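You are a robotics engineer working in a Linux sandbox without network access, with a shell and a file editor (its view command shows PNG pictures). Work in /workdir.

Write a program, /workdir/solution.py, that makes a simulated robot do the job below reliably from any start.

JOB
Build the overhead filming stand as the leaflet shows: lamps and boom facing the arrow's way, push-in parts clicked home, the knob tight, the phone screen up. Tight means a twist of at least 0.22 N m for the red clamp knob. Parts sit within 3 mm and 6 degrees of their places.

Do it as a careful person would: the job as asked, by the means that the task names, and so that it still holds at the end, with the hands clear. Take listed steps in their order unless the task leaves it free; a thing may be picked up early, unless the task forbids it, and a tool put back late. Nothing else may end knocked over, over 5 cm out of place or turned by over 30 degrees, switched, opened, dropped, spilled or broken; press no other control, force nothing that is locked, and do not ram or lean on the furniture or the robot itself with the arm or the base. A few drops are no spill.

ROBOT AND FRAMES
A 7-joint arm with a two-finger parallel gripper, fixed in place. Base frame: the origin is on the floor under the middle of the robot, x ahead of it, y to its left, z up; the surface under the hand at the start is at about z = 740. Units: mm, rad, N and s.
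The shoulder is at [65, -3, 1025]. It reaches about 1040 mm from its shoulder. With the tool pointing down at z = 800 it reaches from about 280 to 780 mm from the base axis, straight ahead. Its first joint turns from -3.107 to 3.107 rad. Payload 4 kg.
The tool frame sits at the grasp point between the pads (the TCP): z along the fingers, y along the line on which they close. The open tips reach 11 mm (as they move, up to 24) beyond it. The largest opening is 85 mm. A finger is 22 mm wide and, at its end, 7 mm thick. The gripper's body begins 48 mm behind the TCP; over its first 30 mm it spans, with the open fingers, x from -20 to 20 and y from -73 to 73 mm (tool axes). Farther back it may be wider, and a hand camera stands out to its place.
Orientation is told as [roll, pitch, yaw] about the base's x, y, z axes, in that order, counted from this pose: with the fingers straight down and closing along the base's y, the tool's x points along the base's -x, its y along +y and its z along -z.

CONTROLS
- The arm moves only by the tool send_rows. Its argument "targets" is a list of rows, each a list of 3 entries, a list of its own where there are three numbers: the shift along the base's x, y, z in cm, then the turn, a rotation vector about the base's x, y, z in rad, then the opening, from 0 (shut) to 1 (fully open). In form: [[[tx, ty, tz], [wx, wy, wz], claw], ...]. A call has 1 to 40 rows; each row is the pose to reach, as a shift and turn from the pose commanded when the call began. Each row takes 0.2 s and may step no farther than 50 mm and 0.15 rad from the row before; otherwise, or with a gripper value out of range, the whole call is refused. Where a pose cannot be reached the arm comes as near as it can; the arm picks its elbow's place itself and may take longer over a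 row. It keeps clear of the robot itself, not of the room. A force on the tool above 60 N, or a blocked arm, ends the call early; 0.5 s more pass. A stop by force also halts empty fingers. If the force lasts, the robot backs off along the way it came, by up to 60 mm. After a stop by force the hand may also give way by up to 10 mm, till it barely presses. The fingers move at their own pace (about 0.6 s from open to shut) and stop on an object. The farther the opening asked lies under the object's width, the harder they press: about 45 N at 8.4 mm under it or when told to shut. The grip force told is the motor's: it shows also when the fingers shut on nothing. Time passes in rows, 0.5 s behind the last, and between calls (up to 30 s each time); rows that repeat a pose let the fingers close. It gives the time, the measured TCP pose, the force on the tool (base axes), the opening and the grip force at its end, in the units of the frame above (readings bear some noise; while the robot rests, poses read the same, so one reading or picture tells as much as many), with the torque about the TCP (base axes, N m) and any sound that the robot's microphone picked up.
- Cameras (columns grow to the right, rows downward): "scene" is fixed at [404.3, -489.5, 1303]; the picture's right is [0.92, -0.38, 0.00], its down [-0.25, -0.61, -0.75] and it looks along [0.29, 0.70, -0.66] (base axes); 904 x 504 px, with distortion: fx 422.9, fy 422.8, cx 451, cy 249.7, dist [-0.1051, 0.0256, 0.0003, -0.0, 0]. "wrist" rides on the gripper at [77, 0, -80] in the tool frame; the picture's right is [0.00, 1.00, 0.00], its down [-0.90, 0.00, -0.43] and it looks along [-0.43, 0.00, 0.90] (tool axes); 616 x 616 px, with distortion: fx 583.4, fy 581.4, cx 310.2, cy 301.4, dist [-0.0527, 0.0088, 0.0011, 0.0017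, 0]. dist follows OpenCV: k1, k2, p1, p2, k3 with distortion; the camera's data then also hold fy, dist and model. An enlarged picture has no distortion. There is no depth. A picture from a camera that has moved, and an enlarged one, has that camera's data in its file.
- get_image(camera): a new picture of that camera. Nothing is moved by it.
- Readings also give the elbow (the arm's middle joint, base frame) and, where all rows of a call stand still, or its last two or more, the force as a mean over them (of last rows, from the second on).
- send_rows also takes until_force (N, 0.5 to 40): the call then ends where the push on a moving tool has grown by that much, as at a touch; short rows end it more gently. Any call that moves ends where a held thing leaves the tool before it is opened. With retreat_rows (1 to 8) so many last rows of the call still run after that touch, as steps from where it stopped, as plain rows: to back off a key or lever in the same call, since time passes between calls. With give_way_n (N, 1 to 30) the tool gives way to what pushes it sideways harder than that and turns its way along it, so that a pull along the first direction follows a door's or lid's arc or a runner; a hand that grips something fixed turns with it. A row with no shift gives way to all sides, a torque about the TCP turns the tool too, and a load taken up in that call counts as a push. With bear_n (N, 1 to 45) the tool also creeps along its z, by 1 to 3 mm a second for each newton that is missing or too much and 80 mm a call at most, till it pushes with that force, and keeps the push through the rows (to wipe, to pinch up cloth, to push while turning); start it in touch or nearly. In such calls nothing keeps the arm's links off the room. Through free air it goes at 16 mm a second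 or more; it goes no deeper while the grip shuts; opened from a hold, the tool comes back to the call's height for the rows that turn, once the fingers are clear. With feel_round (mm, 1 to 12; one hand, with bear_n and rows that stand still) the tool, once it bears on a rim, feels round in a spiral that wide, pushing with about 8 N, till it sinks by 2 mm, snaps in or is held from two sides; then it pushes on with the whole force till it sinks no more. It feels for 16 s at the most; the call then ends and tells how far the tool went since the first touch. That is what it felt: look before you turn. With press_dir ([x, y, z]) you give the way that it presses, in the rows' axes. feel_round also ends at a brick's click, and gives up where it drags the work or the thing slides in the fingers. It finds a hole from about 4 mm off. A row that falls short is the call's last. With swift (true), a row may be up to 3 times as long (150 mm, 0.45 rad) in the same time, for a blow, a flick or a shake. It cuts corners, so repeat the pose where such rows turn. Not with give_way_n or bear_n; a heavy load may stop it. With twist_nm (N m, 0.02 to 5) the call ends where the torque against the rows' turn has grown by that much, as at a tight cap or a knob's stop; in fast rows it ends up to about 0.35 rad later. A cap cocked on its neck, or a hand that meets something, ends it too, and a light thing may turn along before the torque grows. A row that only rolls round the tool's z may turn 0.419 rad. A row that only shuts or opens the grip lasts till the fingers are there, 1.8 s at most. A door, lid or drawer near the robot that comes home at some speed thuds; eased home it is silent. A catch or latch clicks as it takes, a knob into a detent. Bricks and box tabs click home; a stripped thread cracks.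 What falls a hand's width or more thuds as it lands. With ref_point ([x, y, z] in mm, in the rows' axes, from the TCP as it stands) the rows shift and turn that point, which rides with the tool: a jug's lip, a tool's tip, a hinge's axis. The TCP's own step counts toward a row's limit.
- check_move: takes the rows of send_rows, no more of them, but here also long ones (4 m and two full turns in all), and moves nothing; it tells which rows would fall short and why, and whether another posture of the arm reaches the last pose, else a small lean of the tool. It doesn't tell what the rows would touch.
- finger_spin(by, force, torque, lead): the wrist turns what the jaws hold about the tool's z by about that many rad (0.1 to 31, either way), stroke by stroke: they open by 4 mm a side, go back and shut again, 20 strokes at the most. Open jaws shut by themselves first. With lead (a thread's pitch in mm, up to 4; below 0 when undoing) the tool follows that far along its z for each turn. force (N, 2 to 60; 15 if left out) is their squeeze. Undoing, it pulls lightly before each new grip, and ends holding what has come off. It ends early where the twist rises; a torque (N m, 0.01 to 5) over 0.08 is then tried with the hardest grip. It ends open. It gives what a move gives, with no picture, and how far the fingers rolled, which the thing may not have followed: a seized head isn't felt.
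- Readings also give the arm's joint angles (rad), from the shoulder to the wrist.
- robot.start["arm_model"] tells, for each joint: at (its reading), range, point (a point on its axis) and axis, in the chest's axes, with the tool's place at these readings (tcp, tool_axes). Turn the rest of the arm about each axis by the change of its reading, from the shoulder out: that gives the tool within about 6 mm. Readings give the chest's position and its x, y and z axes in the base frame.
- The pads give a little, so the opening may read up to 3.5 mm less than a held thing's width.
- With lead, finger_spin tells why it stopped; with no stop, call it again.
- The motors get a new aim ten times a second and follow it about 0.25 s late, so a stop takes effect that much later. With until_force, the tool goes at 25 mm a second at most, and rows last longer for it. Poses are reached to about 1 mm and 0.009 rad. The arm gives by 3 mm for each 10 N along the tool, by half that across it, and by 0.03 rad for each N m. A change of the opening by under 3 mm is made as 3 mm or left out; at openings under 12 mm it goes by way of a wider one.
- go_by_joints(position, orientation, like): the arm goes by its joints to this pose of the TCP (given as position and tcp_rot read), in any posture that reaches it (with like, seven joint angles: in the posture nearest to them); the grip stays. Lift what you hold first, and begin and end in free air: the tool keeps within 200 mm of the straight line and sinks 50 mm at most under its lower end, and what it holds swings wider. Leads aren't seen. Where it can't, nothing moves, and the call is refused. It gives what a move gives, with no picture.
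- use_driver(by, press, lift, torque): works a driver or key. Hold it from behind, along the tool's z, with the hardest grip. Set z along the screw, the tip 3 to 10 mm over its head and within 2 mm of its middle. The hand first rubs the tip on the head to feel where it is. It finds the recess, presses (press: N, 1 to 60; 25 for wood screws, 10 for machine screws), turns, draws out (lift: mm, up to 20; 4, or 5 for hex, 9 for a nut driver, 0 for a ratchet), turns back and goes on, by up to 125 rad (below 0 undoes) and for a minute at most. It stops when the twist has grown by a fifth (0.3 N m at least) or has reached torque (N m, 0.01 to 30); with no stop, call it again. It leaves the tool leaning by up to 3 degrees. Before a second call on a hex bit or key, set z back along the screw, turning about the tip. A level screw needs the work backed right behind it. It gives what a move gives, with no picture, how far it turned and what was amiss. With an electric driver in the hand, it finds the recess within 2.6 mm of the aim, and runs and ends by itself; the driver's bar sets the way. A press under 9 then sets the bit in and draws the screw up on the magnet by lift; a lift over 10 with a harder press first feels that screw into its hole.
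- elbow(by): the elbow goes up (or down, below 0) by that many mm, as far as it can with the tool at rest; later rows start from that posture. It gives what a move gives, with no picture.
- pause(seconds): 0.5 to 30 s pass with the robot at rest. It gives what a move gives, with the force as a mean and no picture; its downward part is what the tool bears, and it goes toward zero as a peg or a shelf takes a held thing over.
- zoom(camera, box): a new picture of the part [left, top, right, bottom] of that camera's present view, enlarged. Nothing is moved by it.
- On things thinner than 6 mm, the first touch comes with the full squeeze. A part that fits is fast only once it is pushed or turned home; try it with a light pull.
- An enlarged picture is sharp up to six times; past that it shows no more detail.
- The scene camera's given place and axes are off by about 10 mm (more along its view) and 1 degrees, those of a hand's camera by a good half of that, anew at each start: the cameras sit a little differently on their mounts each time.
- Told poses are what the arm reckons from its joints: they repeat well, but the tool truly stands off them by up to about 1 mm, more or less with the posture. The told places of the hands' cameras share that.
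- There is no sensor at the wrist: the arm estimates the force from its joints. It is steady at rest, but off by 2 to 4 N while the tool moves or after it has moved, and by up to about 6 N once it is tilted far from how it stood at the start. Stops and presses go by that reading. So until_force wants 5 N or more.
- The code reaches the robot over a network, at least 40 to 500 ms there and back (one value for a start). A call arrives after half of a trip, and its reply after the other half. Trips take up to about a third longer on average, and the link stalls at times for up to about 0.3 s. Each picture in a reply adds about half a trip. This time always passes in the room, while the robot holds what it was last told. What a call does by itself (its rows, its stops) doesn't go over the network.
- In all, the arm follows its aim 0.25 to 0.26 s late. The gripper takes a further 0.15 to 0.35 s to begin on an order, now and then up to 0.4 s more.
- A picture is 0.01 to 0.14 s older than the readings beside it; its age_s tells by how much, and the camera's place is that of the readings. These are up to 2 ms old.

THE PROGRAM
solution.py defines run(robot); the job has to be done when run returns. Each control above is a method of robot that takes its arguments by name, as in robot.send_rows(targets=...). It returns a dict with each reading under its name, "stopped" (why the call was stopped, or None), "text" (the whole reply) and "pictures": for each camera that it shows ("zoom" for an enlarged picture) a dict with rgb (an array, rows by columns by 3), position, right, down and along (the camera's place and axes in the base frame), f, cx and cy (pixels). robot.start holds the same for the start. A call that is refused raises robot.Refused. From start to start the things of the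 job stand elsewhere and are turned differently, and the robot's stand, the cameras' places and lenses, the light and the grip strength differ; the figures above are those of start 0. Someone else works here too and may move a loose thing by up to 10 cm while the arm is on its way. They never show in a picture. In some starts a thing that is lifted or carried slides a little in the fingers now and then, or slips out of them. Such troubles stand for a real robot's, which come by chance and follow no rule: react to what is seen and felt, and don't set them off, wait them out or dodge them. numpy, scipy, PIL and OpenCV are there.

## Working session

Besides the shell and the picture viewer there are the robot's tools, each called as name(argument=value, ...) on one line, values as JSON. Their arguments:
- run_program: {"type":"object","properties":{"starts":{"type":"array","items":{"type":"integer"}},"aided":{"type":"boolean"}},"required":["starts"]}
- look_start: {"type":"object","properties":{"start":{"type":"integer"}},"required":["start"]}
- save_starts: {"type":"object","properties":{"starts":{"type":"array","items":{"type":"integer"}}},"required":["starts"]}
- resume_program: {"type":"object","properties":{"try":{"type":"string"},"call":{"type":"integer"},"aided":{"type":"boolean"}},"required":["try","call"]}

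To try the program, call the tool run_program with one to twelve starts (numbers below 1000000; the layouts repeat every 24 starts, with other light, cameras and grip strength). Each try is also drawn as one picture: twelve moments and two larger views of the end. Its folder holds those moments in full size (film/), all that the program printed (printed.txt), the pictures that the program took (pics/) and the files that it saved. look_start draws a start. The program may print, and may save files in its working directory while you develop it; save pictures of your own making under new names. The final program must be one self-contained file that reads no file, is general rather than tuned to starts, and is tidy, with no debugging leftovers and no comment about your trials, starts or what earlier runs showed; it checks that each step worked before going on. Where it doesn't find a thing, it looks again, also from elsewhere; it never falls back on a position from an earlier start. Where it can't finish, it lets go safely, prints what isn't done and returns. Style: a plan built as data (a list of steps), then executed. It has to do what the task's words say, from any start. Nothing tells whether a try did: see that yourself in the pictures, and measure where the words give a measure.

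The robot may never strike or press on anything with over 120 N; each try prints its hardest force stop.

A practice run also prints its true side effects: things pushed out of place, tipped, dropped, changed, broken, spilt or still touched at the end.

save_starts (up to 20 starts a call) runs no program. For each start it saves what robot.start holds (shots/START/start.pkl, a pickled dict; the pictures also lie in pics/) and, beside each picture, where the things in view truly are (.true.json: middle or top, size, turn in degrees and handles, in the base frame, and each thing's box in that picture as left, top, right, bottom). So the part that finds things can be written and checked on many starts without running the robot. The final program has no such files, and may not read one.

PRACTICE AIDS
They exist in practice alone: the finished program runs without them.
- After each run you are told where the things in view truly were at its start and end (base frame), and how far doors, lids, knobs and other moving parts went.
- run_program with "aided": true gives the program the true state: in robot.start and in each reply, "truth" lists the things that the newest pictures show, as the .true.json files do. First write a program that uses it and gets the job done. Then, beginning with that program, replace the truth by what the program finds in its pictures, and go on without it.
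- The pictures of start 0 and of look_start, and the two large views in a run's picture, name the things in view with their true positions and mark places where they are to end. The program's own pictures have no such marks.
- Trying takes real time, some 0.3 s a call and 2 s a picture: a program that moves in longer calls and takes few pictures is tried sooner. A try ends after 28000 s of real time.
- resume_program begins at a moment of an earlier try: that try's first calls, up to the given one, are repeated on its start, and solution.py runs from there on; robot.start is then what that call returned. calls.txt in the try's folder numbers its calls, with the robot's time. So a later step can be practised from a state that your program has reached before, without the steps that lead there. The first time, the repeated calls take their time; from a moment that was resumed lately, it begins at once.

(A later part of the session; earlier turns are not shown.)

```bash
cd /workdir; cat src/d_view.py src/e_search.py src/e_search2.py
```

```text
# ---------------------------------------------------------------- pictures

def camera_pose(picture):
    T = np.eye(4)
    axes = np.array([picture["right"], picture["down"], picture["along"]], float).T
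    T[:3, :3] = Rotation.from_matrix(axes).as_matrix()
    T[:3, 3] = picture["position"]
    return T


class View:
    """A picture without distortion, and the pose of the camera that took it."""

    def __init__(self, picture, mount=None, hand=()):
        self.K = np.array([[picture["f"], 0, picture["cx"]],
                           [0, picture.get("fy", picture["f"]), picture["cy"]], [0, 0, 1.0]])
        self.rgb = np.ascontiguousarray(picture["rgb"], np.uint8)
        if "dist" in picture:
            self.rgb = cv2.undistort(self.rgb, self.K, np.array(picture["dist"], float))
        self.told = camera_pose(picture)
        self.mount = np.eye(4) if mount is None else mount
        self.hand = list(hand)
        self.tones = {}

    @property
    def pose(self):
        return self.told @ self.mount

    def project(self, points):
        """Pixels and depths of points."""
        local = apply(inverse(self.pose), points)
        depth = np.maximum(local[..., 2], 1e-3)
        return local[..., :2] / depth[..., None] * self.K.diagonal()[:2] + self.K[:2, 2], depth

    def covers(self, points, border=4):
        pixels, depth = self.project(points)
        size = np.array(self.rgb.shape[1::-1])
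        return (depth > 20) & (pixels > border).all(-1) & (pixels < size - 1 - border).all(-1)

    def shows(self, points, others):
        """Which points are in the picture and not behind the hand or the other things."""
        seen = self.covers(points)
        for shape, T in [*self.hand, *others]:
            if seen.any():
                back = inverse(T)
                seen[seen] = ~shape.hides(apply(back, self.pose[:3, 3]), apply(back, points[seen]))
        return seen

    def tone(self, blur):
        """The picture on a log scale, on which edges count alike in light and in shade."""
        if blur not in self.tones:
            self.tones = {blur: np.log(cv2.GaussianBlur(self.rgb.astype(np.float32), (0, 0), blur) + 25)}
        return self.tones[blur]


def lookup(image, pixels):
    pixels = np.ascontiguousarray(pixels, np.float32)
    return cv2.remap(image, pixels, None, cv2.INTER_LINEAR, borderMode=cv2.BORDER_REPLICATE)


# ---------------------------------------------------------------- fitting shapes to edges

FAINT_EDGE = 0.012
ANY = (-9, 9)
COLOURS = {  # ranges of red over green, green over blue, and green, on the log scale
    "red": ((0.3, 9), (-9, 0.25), ANY), "yellow": ((-0.1, 0.4), (0.3, 9), ANY),
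    "brown": ((0.15, 0.5), (0.05, 0.5), ANY), "grey": ((-0.2, 0.22), (-9, 0.3), ANY),
    "white": ((-0.2, 0.22), (-9, 0.25), (4.5, 9)), "dark": (ANY, ANY, (0, 4.8)),
    "glass": ((-0.2, 0.2), ANY, ANY)}


def find_edges(view, points, along, reach):
    """Searches across each projected edge, up to reach mm, for the picture's edge.

    Gives the normals of the planes of sight, the offsets in mm and the edges' clearness.
    """
    pixels, depth = view.project(points)
    tangent = unit(view.project(points + 0.1 * along)[0] - pixels)
    across = np.c_[-tangent[:, 1], tangent[:, 0]]
    scale = view.K[0, 0] / depth
    span = max(2.5, reach * float(np.median(scale)))
    stride = max(1.0, span / 14)
    steps = np.arange(-int(span / stride) - 2, int(span / stride) + 3) * stride
    image = view.tone(0.8 if stride < 1.5 else 1.6)
    line = pixels[:, None] + steps[:, None] * across[:, None]
    before, middle, after = (lookup(image, line + k * 1.5 * tangent[:, None]) for k in (-1, 0, 1))
    profile = (before + middle + after) / 3
    slope = np.linalg.norm(profile[:, 2:] - profile[:, :-2], axis=2) / 2
    aslant = np.linalg.norm(after - before, axis=2)[:, 2:-2] / 3 * stride
    a, b, c = slope[:, :-2], slope[:, 1:-1], slope[:, 2:]
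    peak = (b >= a) & (b > c) & (aslant < 0.45 * b + 0.003)
    clear = peak * b ** 2 / (b ** 2 + (2 * FAINT_EDGE) ** 2) * (b > 0.7 * FAINT_EDGE)
    merit = clear * (b / b.max(1, keepdims=True).clip(1e-6)) ** 0.25 * np.exp(-(steps[2:-2] / span) ** 2)
    rows, best = np.arange(len(points)), merit.argmax(1)
    a, b, c = a[rows, best], b[rows, best], c[rows, best]
    between = ((a - c) / np.minimum(2 * (a - 2 * b + c), -1e-9)).clip(-0.5, 0.5)
    offset = (steps[2:-2][best] + between * stride) / scale
    slant = ((pixels - view.K[:2, 2]) / view.K.diagonal()[:2] * across).sum(1)
    return np.c_[across, -slant] @ view.pose[:3, :3].T, offset, clear[rows, best]


def visible_edges(shape, T, view, others, most=500):
    """Points, directions and lengths, in the shape's frame, of its edges that a view shows."""
    eye = apply(inverse(T), view.pose[:3, 3])
    index = shape.outline(eye)
    index = index[view.shows(apply(T, shape.points[index]), others)]
    skip = len(index) // most + 1
    index = index[::skip]
    points, along = shape.points[index], shape.along[index]
    size = shape.size[index] * skip * np.linalg.norm(np.cross(along, unit(points - eye)), axis=1)
    return points, along, size


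def edge_terms(view, T, edges, reach):
    """One view's part in a least-squares step: points, normals, offsets and weights."""
    points, along, size = edges
    points = apply(T, points)
    normals, offset, clear = find_edges(view, points, along @ T[:3, :3].T, reach)
    pixel = float(np.median(view.project(points)[1])) / view.K[0, 0]
    noise = max(0.35 * reach, 0.6 * pixel)
    return points, normals, offset, size * clear / (noise ** 2 + offset ** 2) / 8


def slopes(points, normals, about):
    return np.c_[normals, np.cross(points - about, normals)]


def nudged(T, step, about):
    return shifted(turned(T, step[3:], about), step[:3])


def fit(shape, T, views, others=(), reaches=(5, 3, 2, 1.2, 0.7, 0.4), slack=None):
    """The pose near T that lays the shape's edges on those in the views.

    slack tells how far T may be off: along and about the three axes of a frame.
    """
    axes, spread = slack or (np.eye(3), (30, 30, 30, 0.7, 0.7, 0.7))
    scaled = np.kron(np.eye(2), axes) / spread
    prior = scaled @ scaled.T
    first = T
    for reach in reaches:
        sights = [(view, visible_edges(shape, T, view, others)) for view in views]
        for _ in range(3):
            about = apply(T, shape.middle)
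            moved = np.r_[about - apply(first, shape.middle), turn_between(first, T)]
            A, b = prior.copy(), -prior @ moved
            for view, edges in sights:
                if len(edges[0]) > 5:
                    points, normals, offset, weight = edge_terms(view, T, edges, reach)
                    J = slopes(points, normals, about)
                    A += J.T @ (J * weight[:, None])
                    b += J.T @ (offset * weight)
            T = nudged(T, np.linalg.solve(A, b), about)
    return T


def agreement(shape, T, views, others=(), tolerance=0.5):
    """The share of the shape's visible edges that the views bear out, and their length in mm."""
    good = total = 0.0
    for view in views:
        points, along, size = visible_edges(shape, T, view, others)
        if len(points) > 5:
            points = apply(T, points)
            _, offset, clear = find_edges(view, points, along @ T[:3, :3].T, 2 * tolerance)
            pixel = view.project(points)[1] / view.K[0, 0]
            good += (size * clear * np.exp(-offset ** 2 / (tolerance ** 2 + pixel ** 2))).sum()
            total += size.sum()
    return good / max(total, 1e-6), total


def colouring(shape, T, views, others=(), colours=tuple(COLOURS)):
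    """How much of the shape's faces the views show in their colours, and how much they show in all."""
    good = total = 1e-6
    for view in views:
        eye, points = apply(inverse(T), view.pose[:3, 3]), shape.skin + 0.1 * shape.skin_normals
        facing = (unit(eye - points) * shape.skin_normals).sum(1)
        index = np.flatnonzero((facing > 0.15) & np.isin(shape.skin_colours, colours))
        index = index[~shape.hides(eye, points[index]) & view.shows(apply(T, points[index]), others)]
        if len(index):
            red, green, blue = lookup(view.tone(0.8), view.project(apply(T, points[index]))[0][None])[0].T
            tone = np.c_[red - green, green - blue, green]
            low, high = np.array([COLOURS[c] for c in shape.skin_colours[index]]).transpose(2, 0, 1)
            good += facing[index] @ ((tone > low) & (tone < high)).all(1)
            total += facing[index].sum()
    return good, total


def calibrate(shape, T, views, mount, others=(), reaches=(12, 9, 7, 5, 4, 3, 2, 1.5)):
    """Fits the shape's pose together with the camera's error on its mount (changed in place)."""
    prior = np.diag(1 / np.array([50, 50, 50, 0.5, 0.5, 0.5, 6, 6, 6, 0.02, 0.02, 0.02]) ** 2)
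    for reach in reaches:
        sights = [(view, visible_edges(shape, T, view, others, 900)) for view in views]
        for _ in range(3):
            about = apply(T, shape.middle)
            A = prior.copy()
            b = -prior @ np.r_[np.zeros(6), mount[:3, 3], turn_between(np.eye(4), mount)]
            for view, edges in sights:
                if len(edges[0]) > 5:
                    points, normals, offset, weight = edge_terms(view, T, edges, reach)
                    local = apply(inverse(view.pose), points), normals @ view.pose[:3, :3]
                    J = np.c_[slopes(points, normals, about), -slopes(*local, 0)]
                    weight *= 30 / max(weight.sum(), 30)
                    A += J.T @ (J * weight[:, None])
                    b += J.T @ (offset * weight)
            step = np.linalg.solve(A, b)
            T = nudged(T, step[:6], about)
            mount[:] = mount @ pose(step[6:9], step[9:])
    return T


def guess_mount(poses, views, mount):
    """One pose and the camera's error on its mount (changed in place) from the poses fitted in single views."""
    sightings = [inverse(view.pose) @ T for T, view in zip(poses, views)]

    def errors(x):
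        T = poses[0] @ pose(x[:3], x[3:6])
        offs = [inverse(T) @ view.told @ pose(x[6:9], x[9:]) @ seen for view, seen in zip(views, sightings)]
        return np.concatenate([x[6:9] / 10, x[9:] / 0.02,
                               *(np.r_[D[:3, 3], 100 * turn_between(np.eye(4), D)] for D in offs)])

    x = least_squares(errors, np.zeros(12), loss="soft_l1").x
    mount[:] = pose(x[6:9], x[9:])
    return poses[0] @ pose(x[:3], x[3:6])


# ---------------------------------------------------------------- finding the foot

TABLE_HEIGHT = 740.0
WARMTH = {"wood": 0.45, "blue": -0.5, "yellow": 1.3, "dark": 0.0}


def spot_foot(view, middle, radius, cell, yaws, extent):
    """The foot's rough pose and its merit, by matching warm and cold colours on the table's plane.

    extent is the half size of the piece of board round the foot that is matched.
    """
    height = TABLE_HEIGHT + BOARD_THICKNESS
    ticks = np.arange(-radius - extent, radius + extent, cell)
    ground = np.stack([*np.meshgrid(ticks, ticks), np.zeros((len(ticks),) * 2)], -1) + [*middle[:2], height + 8]
    tone = view.tone(1.6)
    warmth = lookup(tone[..., 0] - tone[..., 2], view.project(ground)[0]).clip(-0.8, 1.2)
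    seen = view.covers(ground)
    if not seen.any():
        return np.eye(4), 0.0
    warmth[~seen] = np.median(warmth[seen])
    side = int(extent / cell)
    best = np.eye(4), 0.0
    for yaw in yaws:
        pattern = np.zeros((2 * side + 1,) * 2, np.float32)
        for solid in (*BOARD.solids, *FOOT.solids):
            hull = cv2.convexHull(np.int32(16 * (apply(spin(yaw), solid.corners)[:, :2] / cell + side)))
            cv2.fillConvexPoly(pattern, hull, WARMTH[solid.colour], shift=4)
        pattern -= cv2.blur(pattern, (side // 2 * 2 + 1,) * 2)
        merit = cv2.matchTemplate(warmth, pattern - pattern.mean(), cv2.TM_CCORR) / (pattern ** 2).sum()
        row, column = np.unravel_index(merit.argmax(), merit.shape)
        if merit[row, column] > best[1]:
            best = pose([*ground[row + side, column + side, :2], height], (0, 0, yaw)), float(merit[row, column])
    return best


def fit_foot(view, guess, radius):
    """The foot's pose in one view and its agreement, from a rough guess."""
    yaws = heading(guess[:3, 0]) + np.radians(np.arange(-9, 10, 3))
    rough = spot_foot(view, guess[:3, 3], radius, 1.5, yaws, 90)[0]
    fits = [fit(FOOT, shifted(rough, (rough[:3, 3] - view.pose[:3, 3]) * farther), [view],
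                reaches=(8, 6, 4, 3, 2, 1.2, 0.7)) for farther in (0, 0.025, -0.025)]
    return max(((T, agreement(FOOT, T, [view])[0]) for T in fits), key=second)




# ---------------------------------------------------------------- finding the parts

FOLDS = {"microphone": 0, "lamp": 1, "column": 4, "boom": 1, "knob": 0, "weight": 0, "cradle": 2, "phone": 1}
DIRECTIONS = 8
TILE = 96.0


def sphere(count):
    z, t = 1 - (2 * np.arange(count) + 1) / count, np.arange(count) * PI * (3 - 5 ** 0.5)
    return np.c_[np.sqrt(1 - z ** 2) * np.cos(t), np.sqrt(1 - z ** 2) * np.sin(t), z]


SIGHTS = sphere(160)


@cache
def sketches(kind, count=48):
    """Evenly spread points, with their directions, on a part's outline as seen from each of SIGHTS."""
    shape, found = SHAPES[kind], []
    for sight in SIGHTS:
        index = shape.outline(shape.middle + 450 * sight)
        run = np.cumsum(shape.size[index] * np.linalg.norm(np.cross(shape.along[index], sight), axis=1))
        index = index[np.searchsorted(run, (np.arange(count) + 0.5) / count * run[-1])]
        found.append([shape.points[index] - shape.middle, shape.along[index]])
    return np.float32(found)


def turns_at_rest(kind, tilts, grain):
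    """Rotations of a part at the given tilts, so close together that its rim moves by about grain."""
    shape, folds = SHAPES[kind], FOLDS[kind]
    girth = np.linalg.norm(shape.corners[:, :2] - shape.middle[:2], axis=1).max()
    turns = []
    for tilt in tilts:
        flat = abs(np.sin(tilt)) < 0.01
        yaws = 1 if flat else int(np.ceil(2 * PI * shape.radius * abs(np.sin(tilt)) / grain))
        rolls = int(np.ceil(2 * PI * girth / grain / folds)) if folds else 1
        rolls = 4 // folds if folds and abs(np.cos(tilt)) < 0.01 else rolls
        turns += [spin(2 * PI * i / yaws) @ pose(turn=(0, tilt, 0)) @ spin(2 * PI * k / rolls / max(folds, 1))
                  for i in range(yaws) for k in range(rolls)]
    return np.array(turns)[:, :3, :3]


def edge_maps(view, known, blur):
    """How much each pixel speaks for an edge in each direction, leaving out those of known things."""
    tone = view.tone(0.8)
    dx, dy = (cv2.Sobel(tone, cv2.CV_32F, k, 1 - k, scale=1 / 8) for k in (1, 0))
    xx, yy, xy = (cv2.blur((a * b).sum(2), (3, 3)) for a, b in ((dx, dx), (dy, dy), (dx, dy)))
    strength = np.hypot(xx - yy, 2 * xy)
    clear, angle = strength / (strength + (4 * FAINT_EDGE) ** 2), np.arctan2(2 * xy, xx - yy)
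    unknown = np.ones(clear.shape, np.uint8)
    for shape, T in known:
        points, along, size = visible_edges(shape, T, view, (), 9000)
        ends = [view.project(apply(T, points + k * along * shape.step / 2))[0] for k in (-1, 1)]
        cv2.polylines(unknown, list(np.int32(np.stack(ends, 1).round())), False, 0, 5)
    free = np.ones(clear.shape, np.uint8)
    for shape, T in view.hand:
        for solid in shape.solids:
            corners = view.project(apply(T, solid.corners))[0].clip(-9000, 9000)
            cv2.fillConvexPoly(free, cv2.convexHull(np.int32(corners)), 0)
    free = cv2.erode(free, np.ones((9, 9)))
    maps = []
    for k in range(DIRECTIONS):
        response = clear * unknown * free * np.cos(angle - 2 * PI * k / DIRECTIONS).clip(0) ** 2
        response = cv2.GaussianBlur(cv2.dilate(response, np.ones((blur, blur))), (0, 0), blur / 3)
        response = (response - 0.6 * cv2.blur(response, (41, 41)) - 0.15) * free
        maps.append(np.pad(response, ((1, 1), (0, 0))))
    return np.float32(np.vstack(maps))


def votes(kind, turns, lifts, places, view, maps):
    """One view's votes for a part's middle at each lift over each place, with the matching turn."""
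    sight = unit(view.pose[:3, 3] - places.mean(0) - lifts[:, None] * UP)
    nearest = (np.einsum("rji,rj->ri", turns, sight) @ SIGHTS.T).argmax(1)
    points, along = np.einsum("rij,rkmj->krmi", turns, sketches(kind)[nearest])
    points = (points + lifts[:, None, None] * UP).reshape(-1, 3)
    ends = [view.project(places.mean(0) + points + k * along.reshape(-1, 3))[0] for k in (0, 1)]
    right, down = (ends[1] - ends[0]).T
    direction = np.round(np.arctan2(right, -down) / PI * DIRECTIONS) % DIRECTIONS
    lens = view.K @ view.pose[:3, :3].T
    a, b = np.float32(points @ lens.T).T[:, :, None], np.float32((places - view.pose[:3, 3]) @ lens.T).T
    depth, rows = np.maximum(a[2] + b[2], 1), view.rgb.shape[0]
    u, v = (a[0] + b[0]) / depth, ((a[1] + b[1]) / depth).clip(-1, rows)
    v += np.float32(1 + direction * (rows + 2))[:, None]
    return cv2.remap(maps, u, v, cv2.INTER_NEAREST).reshape(len(turns), -1, len(places)).mean(1)


def guesses(kind, tilts, tiles, views, maps, ground, cell):
    """Rough poses of a part at rest on the tiles, the best first."""
    shape = SHAPES[kind]
    turns = turns_at_rest(kind, tilts, 1.5 * cell)
    lifts = -((shape.corners - shape.middle) @ turns[:, 2].T).min(0)
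    ticks = np.arange(cell / 2, TILE, cell) - TILE / 2
    grid = np.array([(x, y, 0) for x in ticks for y in ticks])
    found = []
    for tile in tiles:
        places = tile + grid
        places[:, 2] = ground(places)
        watching = [(view, m) for view, m in zip(views, maps) if view.covers(places[::7] + 30 * UP).any()]
        for first in range(0, len(turns), 100):
            some = slice(first, first + 100)
            total = sum((votes(kind, turns[some], lifts[some], places, view, m) for view, m in watching),
                        np.zeros((len(turns[some]), len(places))))
            for index in np.argsort(-total, axis=None)[:30]:
                r, p = np.unravel_index(index, total.shape)
                T = pose(places[p] + lifts[some][r] * UP)
                T[:3, :3] = turns[some][r]
                found.append((total[r, p], T @ pose(-shape.middle)))
    return [T for _, T in sorted(found, key=lambda guess: -guess[0])]
```

```bash
cd /workdir; cat dev/build.py dev/x_note.py dev/ed.py dev/t13.py dev/t22.py dev/lib.py dev/truth.py dev/mont.py; ls runs
```

```text
"""build.py [resume state file] -> debug solution.py ; build.py final -> clean solution.py"""
import glob,sys,re
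s=''.join(open(f).read().rstrip()+'\n\n\n' for f in sorted(glob.glob('/workdir/src/*.py')))
s=re.sub(r'\n{4,}','\n\n\n',s)
if sys.argv[1:]==['final']:
    s=re.sub(r'^ *note\(.*\)\n','',s,flags=re.M)
else:
    s+=f'RESUME = {(sys.argv[1:] or [None])[0]!r}\n'+open('/workdir/dev/x_note.py').read()
open('/workdir/solution.py','w').write(s.rstrip()+'\n')
compile(s,'solution.py','exec')
import pickle as _pickle, os as _os, traceback as _tb
from PIL import Image as _Image
np.set_printoptions(precision=2, suppress=True, linewidth=170)
_n = [0, 0]
_O = {}
import time as _time
_T = {}; _t0 = _time.time(); _log = open('log.txt', 'w')
def _show(T): return f"{T[:3,3]} rpy {Rotation.from_matrix(T[:3,:3]).as_euler('xyz',degrees=True).round(1)}"
def _pack(views): return [(v.K, v.told, v.hand[0][1], v.gap, cv2.imencode('.jpg', v.rgb, [1, 95])[1]) for v in views]
def _state():
    b, arm = _O['bench'], _O['arm']
    return dict(board=b.board, leaflet=b.leaflet, mount=arm.mount, parts=[(p.kind, p.pose, p.fitted) for p in b.parts], aim=arm.aim, gap=arm.gap, opening=arm.opening, clicks=arm.clicks)
def note(what, *a):
    if a and isinstance(a[0], Part) and len(a) == 4:
        part, T, worth, views = a
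        _n[0] += 1
        was = T if part.pose is None else part.pose
        print(f"  [{_n[0]}] {what} {part.kind} m {worth:.2f} d {T[:3,3]-was[:3,3]} {np.degrees(turn_between(was,T)).round(1)} at {_show(T)}")
        ims = []
        for v in views:
            im = v.rgb.copy()
            p = visible_edges(part.shape, T, v, _O['bench'].things(part), 500)[0]
            for q in v.project(apply(T, p))[0]:
                cv2.circle(im, tuple(int(x) for x in np.round(q * 16)), 10, (0, 255, 0), -1, cv2.LINE_AA, 4)
            ims.append(im)
        _Image.fromarray(np.hstack(ims)).save(f"n{_n[0]:03d}_{what.replace(' ','_')}_{part.kind}.jpg", quality=85)
        _pickle.dump(dict(_state(), what=what, kind=part.kind, T=T, prior=part.pose, index=_O['bench'].parts.index(part) if part in _O['bench'].parts else None, views=_pack(views)), open(f"n{_n[0]:03d}.pkl", "wb"))
    elif a and isinstance(a[0], Bench):
        print(' ', what, '; '.join(f"{p.kind[:4]} " + ('MISSING' if p.pose is None else f"{p.middle.round().astype(int)} t{np.degrees(np.arccos(min(1,p.pose[2,2]))):.0f}") for p in a[0].parts if not p.fitted))
    elif what == 'STEP':
        B = _O['builder']
        print(f"STEP {a[0]} {PLAN[a[0]].name} after call {_n[1]} t {B.arm.reading['t']} wall {_time.time()-_t0:.0f} cpu {_time.process_time():.0f}", {k: round(v) for k, v in _T.items()})
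        _pickle.dump(dict(_state(), step=a[0], call=_n[1], stand={k: B.bench.parts.index(p) for k, p in B.stand.items()}, shoulder=B.arm.shoulder,
                          lens=(B.arm.lens.K, B.arm.lens.rgb.shape)), open(f"state{a[0]}.pkl", "wb"))
    else:
        print(" ", what, *[f"cost {x.cost:.2f} w {x.hold.width} skew {x.skew:.2f} open {x.opening} grip {_show(x.grip @ DOWN)}" if isinstance(x, Grasp) else round(float(x), 2) if isinstance(x, float) else x for x in a])
def _keep(cls, name):
    old = cls.__init__
    def init(self, *a): _O[name] = self; old(self, *a)
    cls.__init__ = init
_keep(Arm, 'arm'); _keep(Bench, 'bench'); _keep(Builder, 'builder')
_view = Arm.view
def _view2(self, picture):
    v = _view(self, picture); v.gap = self.gap; return v
Arm.view = _view2
_search = Bench.search
def _search2(self, views, *a):
    _n[0] += 1
    _pickle.dump(dict(_state(), what='search', views=_pack(views)), open(f"n{_n[0]:03d}.pkl", "wb"))
    print(f"  [{_n[0]}] search for", [p.kind for p in self.missing()], 'in', len(views), 'views')
    return _search(self, views, *a)
Bench.search = _search2
class _Spy:
    def __init__(self, robot): self._r = robot
    def __getattr__(self, name):
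        f = getattr(self._r, name)
        if name in ('start', 'Refused'): return f
        def call(**k):
            t0 = _time.time(); r = f(**k); _n[1] += 1; _T[name] = _T.get(name, 0) + _time.time() - t0
            if name == 'send_rows':
                _log.write(f"{_n[1]} t {r['t']} rows {len(k['targets'])} p {r['position']} rot {r['tcp_rot']} F {r['wrist_force']} M {r['ft_torque']} gap {r['finger_gap']} q {r['joint angles']} stop {r['stopped']}\n"); _log.flush()
            opts = {a: b for a, b in k.items() if a not in ('targets', 'press_dir')}
            if name == 'send_rows':
                extra = [l for l in r['text'].split('\n') if not any(l.startswith(x) for x in ('t:', 'position', 'tcp_rot', 'wrist_force', 'ft_torque', 'finger_gap', 'grip_force', 'joint', 'elbow', 'chest', 'mean'))]
                if 'bear_n' in opts or extra:
                    print(f"      > {_n[1]} t {r['t']} {opts} F {r['wrist_force']} Mz {r['ft_torque'][2]} gap {r['finger_gap']} p {r['position']}", ' | '.join(extra).replace("the commanded pose now lies on the row's line, as far along as the tool got", '').replace('the force on the tool changed by as much as was asked', 'force')[:260])
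            return r
        return call
_run = run
def run(robot):
    robot = _Spy(robot)
    if not RESUME:
        return _run(robot)
    d = _pickle.load(open(RESUME, 'rb')); _n[1] = d['call']
    arm = Arm.__new__(Arm); _O['arm'] = arm
    arm.robot, arm.reading, arm.aim, arm.opening, arm.mount, arm.clicks, arm.shoulder = robot, robot.start, d['aim'], d['opening'], d['mount'], d['clicks'], d['shoulder']
    arm.load = arm.grip = None; arm.width = 0
    K, size = d['lens']
    arm.lens = View(dict(f=K[0,0], fy=K[1,1], cx=K[0,2], cy=K[1,2], rgb=np.zeros(size, np.uint8), position=[0,0,0], right=[1,0,0], down=[0,1,0], along=[0,0,1]))
    b = Bench(d['board']); b.leaflet = d['leaflet']
    for p, (k, T, f) in zip(b.parts, d['parts']): p.pose, p.fitted = T, f
    sc = Scout.__new__(Scout); sc.arm, sc.bench, sc.planner = arm, b, Planner(arm, b)
    B = Builder(sc); B.stand = {k: b.parts[i] for k, i in d['stand'].items()}
    print('left', B.build(PLAN[d['step']:]))
def sub(path, old, new, count=1):
    path='/workdir/src/'+path if '/' not in path else path
    s=open(path).read(); assert old in s, (path, old); open(path,'w').write(s.replace(old,new,count))
exec(open('/workdir/dev/lib.py').read())
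import time
def note(*a): pass
C=pickle.load(open('dev/calib.pkl','rb'))
class R:
    def __init__(s,n): s.start=pickle.load(open(f'shots/{n}/start.pkl','rb'))
class S: pass
def c(g): return round(g.cost,2) if g else None
for s in map(int,sys.argv[1:]):
    F,m,L=C[s]; b=Bench(F); b.leaflet=L; arm=Arm(R(s)); pl=Planner(arm,b)
    for p,(k,T) in zip(b.parts[1:],pickle.load(open(f'dev/bench{s}.pkl','rb'))[-10:]): p.pose=T
    sc=S(); sc.arm,sc.bench,sc.planner=arm,b,pl; sc.locate=lambda p:True
    B=Builder(sc)
    def park(part,most=np.inf):
        t=time.time(); g=pl.parking(part,most); print('      park',part.kind,c(g),'most',round(most,2), g and (apply(inverse(F),g.seat[:3,3]).round(),g.seat[:3,2].round(1),'skew',round(g.skew,2),'aside',round(g.aside),'tool z',(part.pose@g.grip)[:3,2].round(2),'w',g.hold.width,round(g.opening)),round(time.time()-t),'s')
        if g:
            arm.aim=viewing(apply(F,(0,0,0)),450,0,.5); arm.reading=dict(arm.reading,finger_gap=85); arm.reading['joint angles']=[0]*6+[arm.roll(arm.aim)]; arm.opening=g.opening; t=time.time()
            try:
                w=pl.route(backed(part.pose@g.grip,BACK_OFF)); print('        way in',len(w),round(pl.room(w),1),round(time.time()-t))
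                arm.aim=shifted(part.pose@g.grip,LIFT*UP); arm.reading=dict(arm.reading,finger_gap=g.hold.width); arm.reading['joint angles']=[0]*6+[arm.roll(arm.aim)]; arm.opening=0; arm.load,arm.grip=part,g.grip@pose((0,-g.aside,0))
                w=pl.route(shifted(g.seat@arm.grip,HOVER*UP)); print('        way out',len(w),round(pl.room(w),1),round(time.time()-t))
            except Trouble as e: print('!!!',e)
            arm.load=None
        if g: part.pose=g.seat; B.parked.add(part)
        return g
    B.park=park; sc.seek=lambda *a:None
    print('start',s); line=''
    for k,step in enumerate(PLAN):
        t=time.time(); B.clear_ahead(PLAN[k:]); t0=time.time()-t; t=time.time()
        try:
            p,g=B.choose(step)
        except Trouble as e:
            print('   !!!',step.name,e,round(time.time()-t,1)); p=(b.loose(step.kind) or b.missing())[0]; p.pose=B.stand[step.host].pose@pose(step.seat); p.fitted=True; B.stand[step.name]=p; continue
        t1=time.time()-t
        arm.aim=shifted(p.pose@g.grip,LIFT*UP); arm.reading=dict(arm.reading,finger_gap=g.hold.width); arm.reading['joint angles']=[0]*6+[arm.roll(arm.aim)]; arm.opening=0; arm.load,arm.grip=p,g.grip
        try: w=pl.route(shifted(B.seat(step)@g.grip,(step.depth+HOVER)*UP)); r=''
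        except Trouble as e: r='!!!'+str(e)
        arm.load=None
        line+=' | %s %.2f t%.0f %.0f+%.0fs%s'%(step.kind[:3],g.cost,np.degrees(np.arccos(min(1,-g.grip[2,2]))),t0,t1,r)
        p.pose=B.seat(step); p.fitted=True; B.stand[step.name]=p
    print(line)
exec(open('/workdir/dev/lib.py').read())
import time
def note(*a): pass
C=pickle.load(open('dev/calib.pkl','rb'))
class R:
    def __init__(s,n): s.start=pickle.load(open(f'shots/{n}/start.pkl','rb'))
s=0
F,m,L=C[s]; b=Bench(F); b.leaflet=L; arm=Arm(R(s)); pl=Planner(arm,b)
for p,(k,T) in zip(b.parts[1:],pickle.load(open(f'dev/bench{s}.pkl','rb'))[-10:]): p.pose=T
p=[q for q in b.parts if q.kind=='lamp' and q.pose[2,2]<.5][0]
print(show(F),show(L),show(p.pose),'in leaflet frame',apply(inverse(L),apply(p.pose,(0,0,78))), 'shoulder',arm.shoulder)
rows=[]
for g in [*pl.neat_grasps(p),*pl.rough_grasps(p)]:
    T=p.pose@g.grip
    if T[2,2]>-.25: continue
    sp=min(arm.spare(U) for U in (T,backed(T,BACK_OFF),shifted(T,LIFT*UP)))
    if sp<-15: continue
    hand=hand_shape(round(g.widest+8))
    names=['board','leaflet','table','wall','easel']
    O=[(BOARD,b.board),(LEAFLET,b.leaflet),*b.obstacles(p)[-3:]]
    cl=[min(clearance(hand,U,[o],20) for U in (T,backed(T,BACK_OFF))) for o in O]
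    own=clearance(hand,T,[(p.shape,p.pose)],5)
    rows.append((min(*cl,sp,own),f"w{g.hold.width} skew {g.skew:.2f} z {T[:3,2].round(2)} x {T[:3,0].round(2)} y {T[:3,1].round(2)} spare {sp:.0f} cl {np.round(cl,1)} own {own:.1f}"))
for r in sorted(rows,reverse=True)[:25]: print(r[1])
print(len(rows))
import glob,json,pickle,sys,os
import numpy as np
np.set_printoptions(precision=3,suppress=True,linewidth=160)
from PIL import Image
for _f in sorted(glob.glob('/workdir/src/*.py')): exec(compile(open(_f).read(),_f,'exec'))
def loadpic(path):
    c=json.load(open(path.replace('.png','.json')))
    c['rgb']=np.array(Image.open(path).convert('RGB'))
    return c
def draw(view,items,others=(),scale=1,colour=(0,255,0),img=None):
    im=cv2.resize(view.rgb,None,fx=scale,fy=scale,interpolation=cv2.INTER_CUBIC) if img is None else img
    for sh,T in items:
        p,a,s=visible_edges(sh,T,view,others,5000)
        if len(p)==0: continue
        for q in view.project(apply(T,p))[0]:
            cv2.circle(im,tuple(int(x) for x in np.round(((q+.5)*scale-.5)*16)),10,colour,-1,cv2.LINE_AA,4)
    return im
def sheet(ims,out,cols=3,w=None):
    if w: ims=[cv2.resize(i,(w,int(i.shape[0]*w/i.shape[1])),interpolation=cv2.INTER_AREA) for i in ims]
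    H=max(i.shape[0] for i in ims);W=max(i.shape[1] for i in ims);n=(len(ims)+cols-1)//cols
    M=np.zeros((H*n,W*cols,3),np.uint8)
    for k,i in enumerate(ims): M[k//cols*H:k//cols*H+i.shape[0],k%cols*W:k%cols*W+i.shape[1]]=i
    Image.fromarray(M).save(out)
def show(T): return f"{T[:3,3].round(2)} rpy {Rotation.from_matrix(T[:3,:3]).as_euler('xyz',degrees=True).round(2)}"
def fitdims(make,dims,cases,free=None,reaches=(2,1.2,.7,.4,.3,.2,.2),others=(),slack=None):
    """cases: list of [T, views]; joint fit of dims and poses"""
    dims=dict(dims); free=free or list(dims); d0=dict(dims)
    for reach in reaches:
        sh=make(**dims)
        every=lambda s:[x for so in s.solids for x in (so,*so.holes)]
        ends=lambda s:[np.vstack(c) for c in zip(*(x.edges[:2] for x in every(s)))]
        a,b=ends(sh); Ds=[]
        for k in free:
            a2,b2=ends(make(**{**dims,k:dims[k]+.01})); Ds.append(((a2-a)/.01,(b2-b)/.01))
        nf=len(free); n=nf+6*len(cases); A=np.zeros((n,n)); B=np.zeros(n)
        A[range(nf),range(nf)]=1/2.**2; B[:nf]=[(d0[k]-dims[k])/4 for k in free]
        for ci,c in enumerate(cases):
            T=c[0]; about=apply(T,sh.middle); o=nf+6*ci
            A[range(o,o+6),range(o,o+6)]+=1/np.array(c[2] if len(c)>2 else [10,10,10,.2,.2,.2])**2
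            for v in c[1]:
                e=visible_edges(sh,T,v,others,3000)
                if len(e[0])<6: continue
                P,N,off,w=edge_terms(v,T,e,reach)
                u=(((e[0][:,None]-a)*(b-a)).sum(2)/((b-a)**2).sum(1).clip(1e-9)).clip(0,1)
                dist=np.linalg.norm(a+u[...,None]*(b-a)-e[0][:,None],axis=2); j=dist.argmin(1); u=u[np.arange(len(j)),j][:,None]
                J=np.zeros((len(P),n)); Nl=N@T[:3,:3]
                for i,(da,db) in enumerate(Ds): J[:,i]=((da[j]*(1-u)+db[j]*u)*Nl).sum(1)
                J[:,o:o+6]=slopes(P,N,about)
                A+=J.T@(J*w[:,None]); B+=J.T@(off*w)
        x=np.linalg.solve(A,B); sd=np.sqrt(np.diag(np.linalg.inv(A)))
        for i,k in enumerate(free): dims[k]+=x[i]
        for ci,c in enumerate(cases): c[0]=nudged(c[0],x[nf+6*ci:nf+6*ci+6],apply(c[0],sh.middle))
    print({k:f'{dims[k]:.2f}±{sd[i]:.2f}' for i,k in enumerate(free)})
    return dims
def loadsurvey(path):
    d=pickle.load(open(path,'rb')); d['mount']=np.eye(4); d['views']={}
    for e in d['log']:
        K=e['K']; T=e['told']
        v=View(dict(f=K[0,0],fy=K[1,1],cx=K[0,2],cy=K[1,2],rgb=cv2.imdecode(e['jpg'],1),position=T[:3,3],right=T[:3,0],down=T[:3,1],along=T[:3,2]),d['mount'],[(finger_shape(round(e['gap'])),T@inverse(d['camera']))])
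        v.tool=e['tool']; d['views'].setdefault(e['kind'],[]).append(v)
    return d
def loadnote(path):
    d=pickle.load(open(path,'rb')); V=[]
    for K,T,tool,gap,jpg in d['views']:
        V.append(View(dict(f=K[0,0],fy=K[1,1],cx=K[0,2],cy=K[1,2],rgb=cv2.imdecode(jpg,1),position=T[:3,3],right=T[:3,0],down=T[:3,1],along=T[:3,2]),d['mount'],[(finger_shape(round(gap)),tool)]))
    d['views']=V
    return d
import json
NAMES={'steel counterweight':'weight','wooden boom':'boom','red phone':'phone','small fill lamp':'lamp','small microphone':'microphone','square column':'column','red clamp knob':'knob','yellow phone cradle':'cradle'}
def truth(s):
    th={}
    for cam in ('scene','wrist'):
        for t in json.load(open(f'/workdir/shots/{s}/pics/000_{cam}.true.json'))['things']:
            if t['name'] in NAMES: th[(t['name'],tuple(t['centre']))]=dict(t,kind=NAMES[t['name']])
    return list(th.values())
import sys
from PIL import Image
def mont(files,out,cols,w=None):
    ims=[Image.open(f).convert('RGB') for f in files]
    if w: ims=[i.resize((w,int(i.height*w/i.width)),Image.LANCZOS) for i in ims]
    W=max(i.width for i in ims);H=max(i.height for i in ims)
    rows=(len(ims)+cols-1)//cols
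    M=Image.new('RGB',(W*cols,H*rows))
    for k,i in enumerate(ims): M.paste(i,((k%cols)*W,(k//cols)*H))
    M.save(out)
if __name__=='__main__':
    out=sys.argv[1];cols=int(sys.argv[2]);w=int(sys.argv[3])
    mont(sys.argv[4:],out,cols,w or None)
002_start1
003_start0
004_start0
005_start0
006_start0
007_start2
007_start6
008_start0
008_start1
008_start10
008_start11
008_start2
008_start3
008_start4
008_start5
008_start6
008_start7
008_start8
008_start9
009_start4
010_start4
011_start4
012_start4
013_start4
014_start4
015_start4
016_start4
```

View /workdir/start0/pics/000_scene.png

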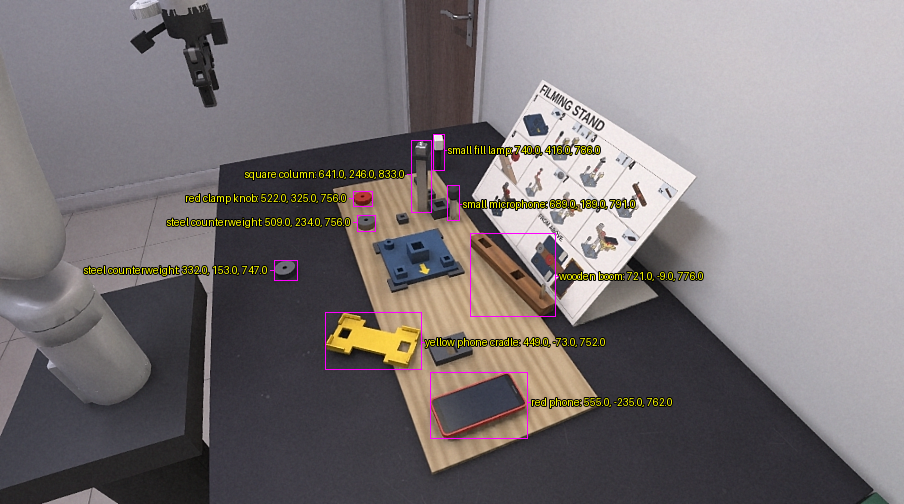

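```bash
cd /workdir; ls runs/016_start4 | head -80; cut -c1-260 runs/016_start4/printed.txt | tail -75
```

```text
calls.txt
film
film.png
log.txt
n001.pkl
n001_locate_knob.jpg
n002.pkl
n002_before_grasp_knob.jpg
n003.pkl
n003_in_hand_knob.jpg
n004.pkl
n004_host_column.jpg
n005.pkl
n005_in_hand_knob.jpg
n006.pkl
n006_host_column.jpg
n007.pkl
n007_in_hand_knob.jpg
n008.pkl
n008_host_column.jpg
n009.pkl
n009_inspect_knob.jpg
n010.pkl
n010_stand_boom.jpg
n011.pkl
n011_locate_weight.jpg
n012.pkl
n012_locate_weight.jpg
n013.pkl
n013_before_grasp_weight.jpg
n014.pkl
n014_in_hand_weight.jpg
n015.pkl
n015_host_boom.jpg
n016.pkl
n016_in_hand_weight.jpg
n017.pkl
n017_host_boom.jpg
n018.pkl
n018_in_hand_weight.jpg
n019.pkl
n019_host_boom.jpg
n020.pkl
n020_inspect_weight.jpg
n021.pkl
n021_stand_boom.jpg
n022.pkl
n022_locate_weight.jpg
n023.pkl
n023_before_grasp_weight.jpg
n024.pkl
n025.pkl
n025_locate_weight.jpg
n026.pkl
n026_before_grasp_weight.jpg
n027.pkl
n027_in_hand_weight.jpg
n028.pkl
n028_host_boom.jpg
n029.pkl
n029_in_hand_weight.jpg
n030.pkl
n030_host_boom.jpg
n031.pkl
n031_in_hand_weight.jpg
n032.pkl
n032_host_boom.jpg
n033.pkl
n033_inspect_weight.jpg
n034.pkl
n034_stand_boom.jpg
n035.pkl
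n035_locate_cradle.jpg
n036.pkl
n036_before_grasp_cradle.jpg
n037.pkl
n037_in_hand_cradle.jpg
n038.pkl
n038_host_boom.jpg
n039.pkl
  pressed 24 -3.87 4
      > 457 t 942.5 {'bear_n': 30} F [-3.3, -6.4, 29.8] Mz 0.32 gap 0.0 p [577.5, -123.2, 947.3] heard: snap, pop
  pressed 30 -7.47 4
      > 458 t 945.5 {'bear_n': 38} F [-5.1, -7.0, 39.3] Mz 0.34 gap 0.0 p [577.9, -123.6, 946.8] 
  pressed 38 -7.97 4
cradle: the cradle did not click
  [43] inspect cradle m 0.63 d [-0.56  2.96  1.07] [-1.4 -0.4  1. ] at [ 574.5  -115.43  913.95] rpy [  1.   -1.6 -89.8]
  [44] stand boom m 0.70 d [-1.53  0.46  0.2 ] [-0.9 -0.4  0.9] at [574.74 -14.44 902.97] rpy [  1.1  -0.9 -89.8]
  result 2.88 1.36 0.01
  [45] locate cradle m 0.66 d [ 0.45 -0.32  0.62] [-0.2 -0.2  0. ] at [ 574.95 -115.75  914.58] rpy [  1.1  -1.8 -89.8]
  grasp cost 0.15 w 40 open 60 grip [ 0.    0.05 34.07] rpy [  0.  -0. -90.]
  [46] before grasp cradle m 0.75 d [ 0.02 -0.04  0.15] [ 0.5  0.2 -0.1] at [ 574.98 -115.79  914.73] rpy [  1.   -1.3 -89.9]
      > 479 t 987.4 {} F [-1.3, -0.5, 1.7] Mz 0.09 gap 40.0 p [574.2, -113.7, 978.9] heard: pop
  [47] in hand cradle m 0.79 d [-0.01  0.1  -0.71] [ 0.3 -0.1 -0.2] at [ 574.67 -152.74  964.59] rpy [  1.3  -0.7 -90. ]
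  [48] host boom m 0.34 d [0.22 0.13 0.13] [-0.   0.  -0.3] at [574.96 -14.31 903.1 ] rpy [  1.1  -0.9 -90.1]
  [49] in hand cradle m 0.80 d [ 0.01 -0.04  0.04] [-0. -0. -0.] at [ 575.04 -117.95  928.66] rpy [  1.3  -0.7 -90. ]
  [50] host boom m 0.29 d [0.32 2.04 0.09] [0.  0.  0.1] at [575.28 -12.27 903.19] rpy [  1.1  -0.9 -89.9]
  lowered 2.37
  [51] in hand cradle m 0.79 d [-0.01  0.01 -0.02] [-0.  0.  0.] at [ 574.28 -117.9   915.56] rpy [  1.   -0.9 -90. ]
  [52] host boom m 0.30 d [-0.03  0.35  0.11] [0. 0. 0.] at [574.93 -13.96 903.21] rpy [  1.1  -0.9 -90. ]
  misfit 0.39 2.65 0.0
      > 495 t 1009.4 {'bear_n': 12} F [-1.9, -4.6, 12.3] Mz 0.3 gap 0.0 p [574.6, -119.7, 950.5] 
  pressed 12 -6.54 3
      > 496 t 1012.4 {'bear_n': 18} F [-4.6, -2.5, 17.7] Mz 0.07 gap 0.0 p [574.2, -119.2, 950.0] heard: snap, snap
  pressed 18 -7.04 5
      > 497 t 1015.4 {'bear_n': 24} F [-6.2, -2.4, 24.3] Mz 0.09 gap 0.0 p [574.4, -119.1, 949.9] 
  pressed 24 -7.14 5
      > 498 t 1018.4 {'bear_n': 30} F [-7.1, -7.0, 29.9] Mz 0.24 gap 0.0 p [575.0, -122.7, 947.2] heard: pop
  pressed 30 -9.84 4
      > 499 t 1021.4 {'bear_n': 38} F [-8.5, -6.7, 37.7] Mz 0.28 gap 0.0 p [575.4, -122.9, 946.8] 
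  pressed 38 -10.24 4
cradle: the cradle did not click
  [53] inspect cradle m 0.64 d [ 2.53  1.62 -1.42] [-0.9  1.2 -0.1] at [ 576.71 -115.35  913.73] rpy [ -0.2  -1.8 -90.1]
  [54] stand boom m 0.65 d [1.87 1.57 0.35] [0.1 0.3 0.3] at [576.79 -12.39 903.56] rpy [  0.8  -0.9 -89.8]
  result 0.96 0.59 0.02
      > 516 t 1052.9 {'bear_n': 12} F [-2.7, -4.4, 12.0] Mz 0.18 gap 0.0 p [576.8, -117.7, 950.0] 
  pressed 12 -5.61 4
      > 517 t 1055.8 {'bear_n': 18} F [-2.6, -7.8, 17.6] Mz 0.23 gap 0.0 p [576.9, -119.5, 948.6] 
  pressed 18 -7.01 4
      > 518 t 1058.8 {'bear_n': 24} F [-2.3, -8.5, 23.5] Mz 0.32 gap 0.0 p [577.0, -120.8, 947.7] 
  pressed 24 -7.91 4
      > 519 t 1061.8 {'bear_n': 30} F [-3.3, -8.9, 30.0] Mz 0.33 gap 0.0 p [577.2, -120.9, 947.5] 
  pressed 30 -8.11 4
      > 520 t 1064.8 {'bear_n': 38} F [-5.2, -10.3, 38.5] Mz 0.38 gap 0.0 p [577.5, -121.2, 947.2] 
  pressed 38 -8.41 4
cradle: the cradle did not click
  [55] inspect cradle m 0.64 d [0.27 0.73 0.07] [0.2 0.  0. ] at [ 576.98 -114.62  913.8 ] rpy [ -0.2  -1.6 -90.1]
  [56] stand boom m 0.77 d [ 0.44  1.04 -0.03] [-0.2 -0.1 -0.1] at [577.24 -11.34 903.53] rpy [  0.9  -1.1 -89.9]
  result 0.62 0.28 0.02
      > 537 t 1095.5 {'bear_n': 12} F [-0.2, -3.6, 11.5] Mz 0.21 gap 0.0 p [576.7, -116.6, 950.3] 
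  pressed 12 -5.38 4
      > 538 t 1098.5 {'bear_n': 18} F [-1.9, -6.1, 17.9] Mz 0.21 gap 0.0 p [577.3, -118.9, 948.5] 
  pressed 18 -7.18 4
      > 539 t 1101.5 {'bear_n': 24} F [-3.0, -8.2, 24.3] Mz 0.16 gap 0.0 p [577.5, -120.0, 948.0] 
  pressed 24 -7.68 4
      > 540 t 1104.5 {'bear_n': 30} F [-3.9, -8.5, 29.7] Mz 0.17 gap 0.0 p [577.7, -120.2, 947.8] 
  pressed 30 -7.88 4
      > 541 t 1107.4 {'bear_n': 38} F [-5.6, -8.6, 37.6] Mz 0.19 gap 0.0 p [577.7, -120.3, 947.3] 
  pressed 38 -8.38 4
cradle: the cradle did not click
  [57] inspect cradle m 0.62 d [ 0.18  0.1  -0.17] [-0.2 -0.1 -0. ] at [ 577.17 -114.52  913.63] rpy [ -0.1  -1.8 -90.1]
  [58] stand boom m 0.66 d [ 0.12  0.28 -0.1 ] [ 0.   0.1 -0. ] at [577.36 -11.07 903.42] rpy [  0.7  -1.1 -89.9]
  result 0.42 0.23 0.02
      > 558 t 1138.1 {'bear_n': 12} F [-2.2, -5.2, 12.0] Mz 0.22 gap 0.0 p [577.3, -116.6, 950.1] 
  pressed 12 -5.42 4
      > 559 t 1141.1 {'bear_n': 18} F [-3.9, -8.6, 17.4] Mz 0.21 gap 0.0 p [577.5, -118.7, 948.5] 
  pressed 18 -7.02 4
      > 560 t 1144.1 {'bear_n': 24} F [-6.0, -9.6, 25.1] Mz 0.2 gap 0.0 p [577.7, -119.8, 947.8] 
  pressed 24 -7.72 4
      > 561 t 1147.1 {'bear_n': 30} F [-5.4, -9.6, 29.8] Mz 0.21 gap 0.0 p [577.7, -120.0, 947.6] 
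  pressed 30 -7.92 4
      > 562 t 1150.1 {'bear_n': 38} F [-7.0, -9.7, 38.0] Mz 0.23 gap 0.0 p [578.1, -120.4, 947.0] 
  pressed 38 -8.52 4
cradle: the cradle did not click
left [Step(name='cradle', kind='cradle', host='boom', seat=(104.0, 0, 8), depth=12, finish='press', short=4.5), Step(name='phone', kind='phone', host='cradle', seat=(0, 0, 17), depth=6.5, finish=None, short=0.0)]
```

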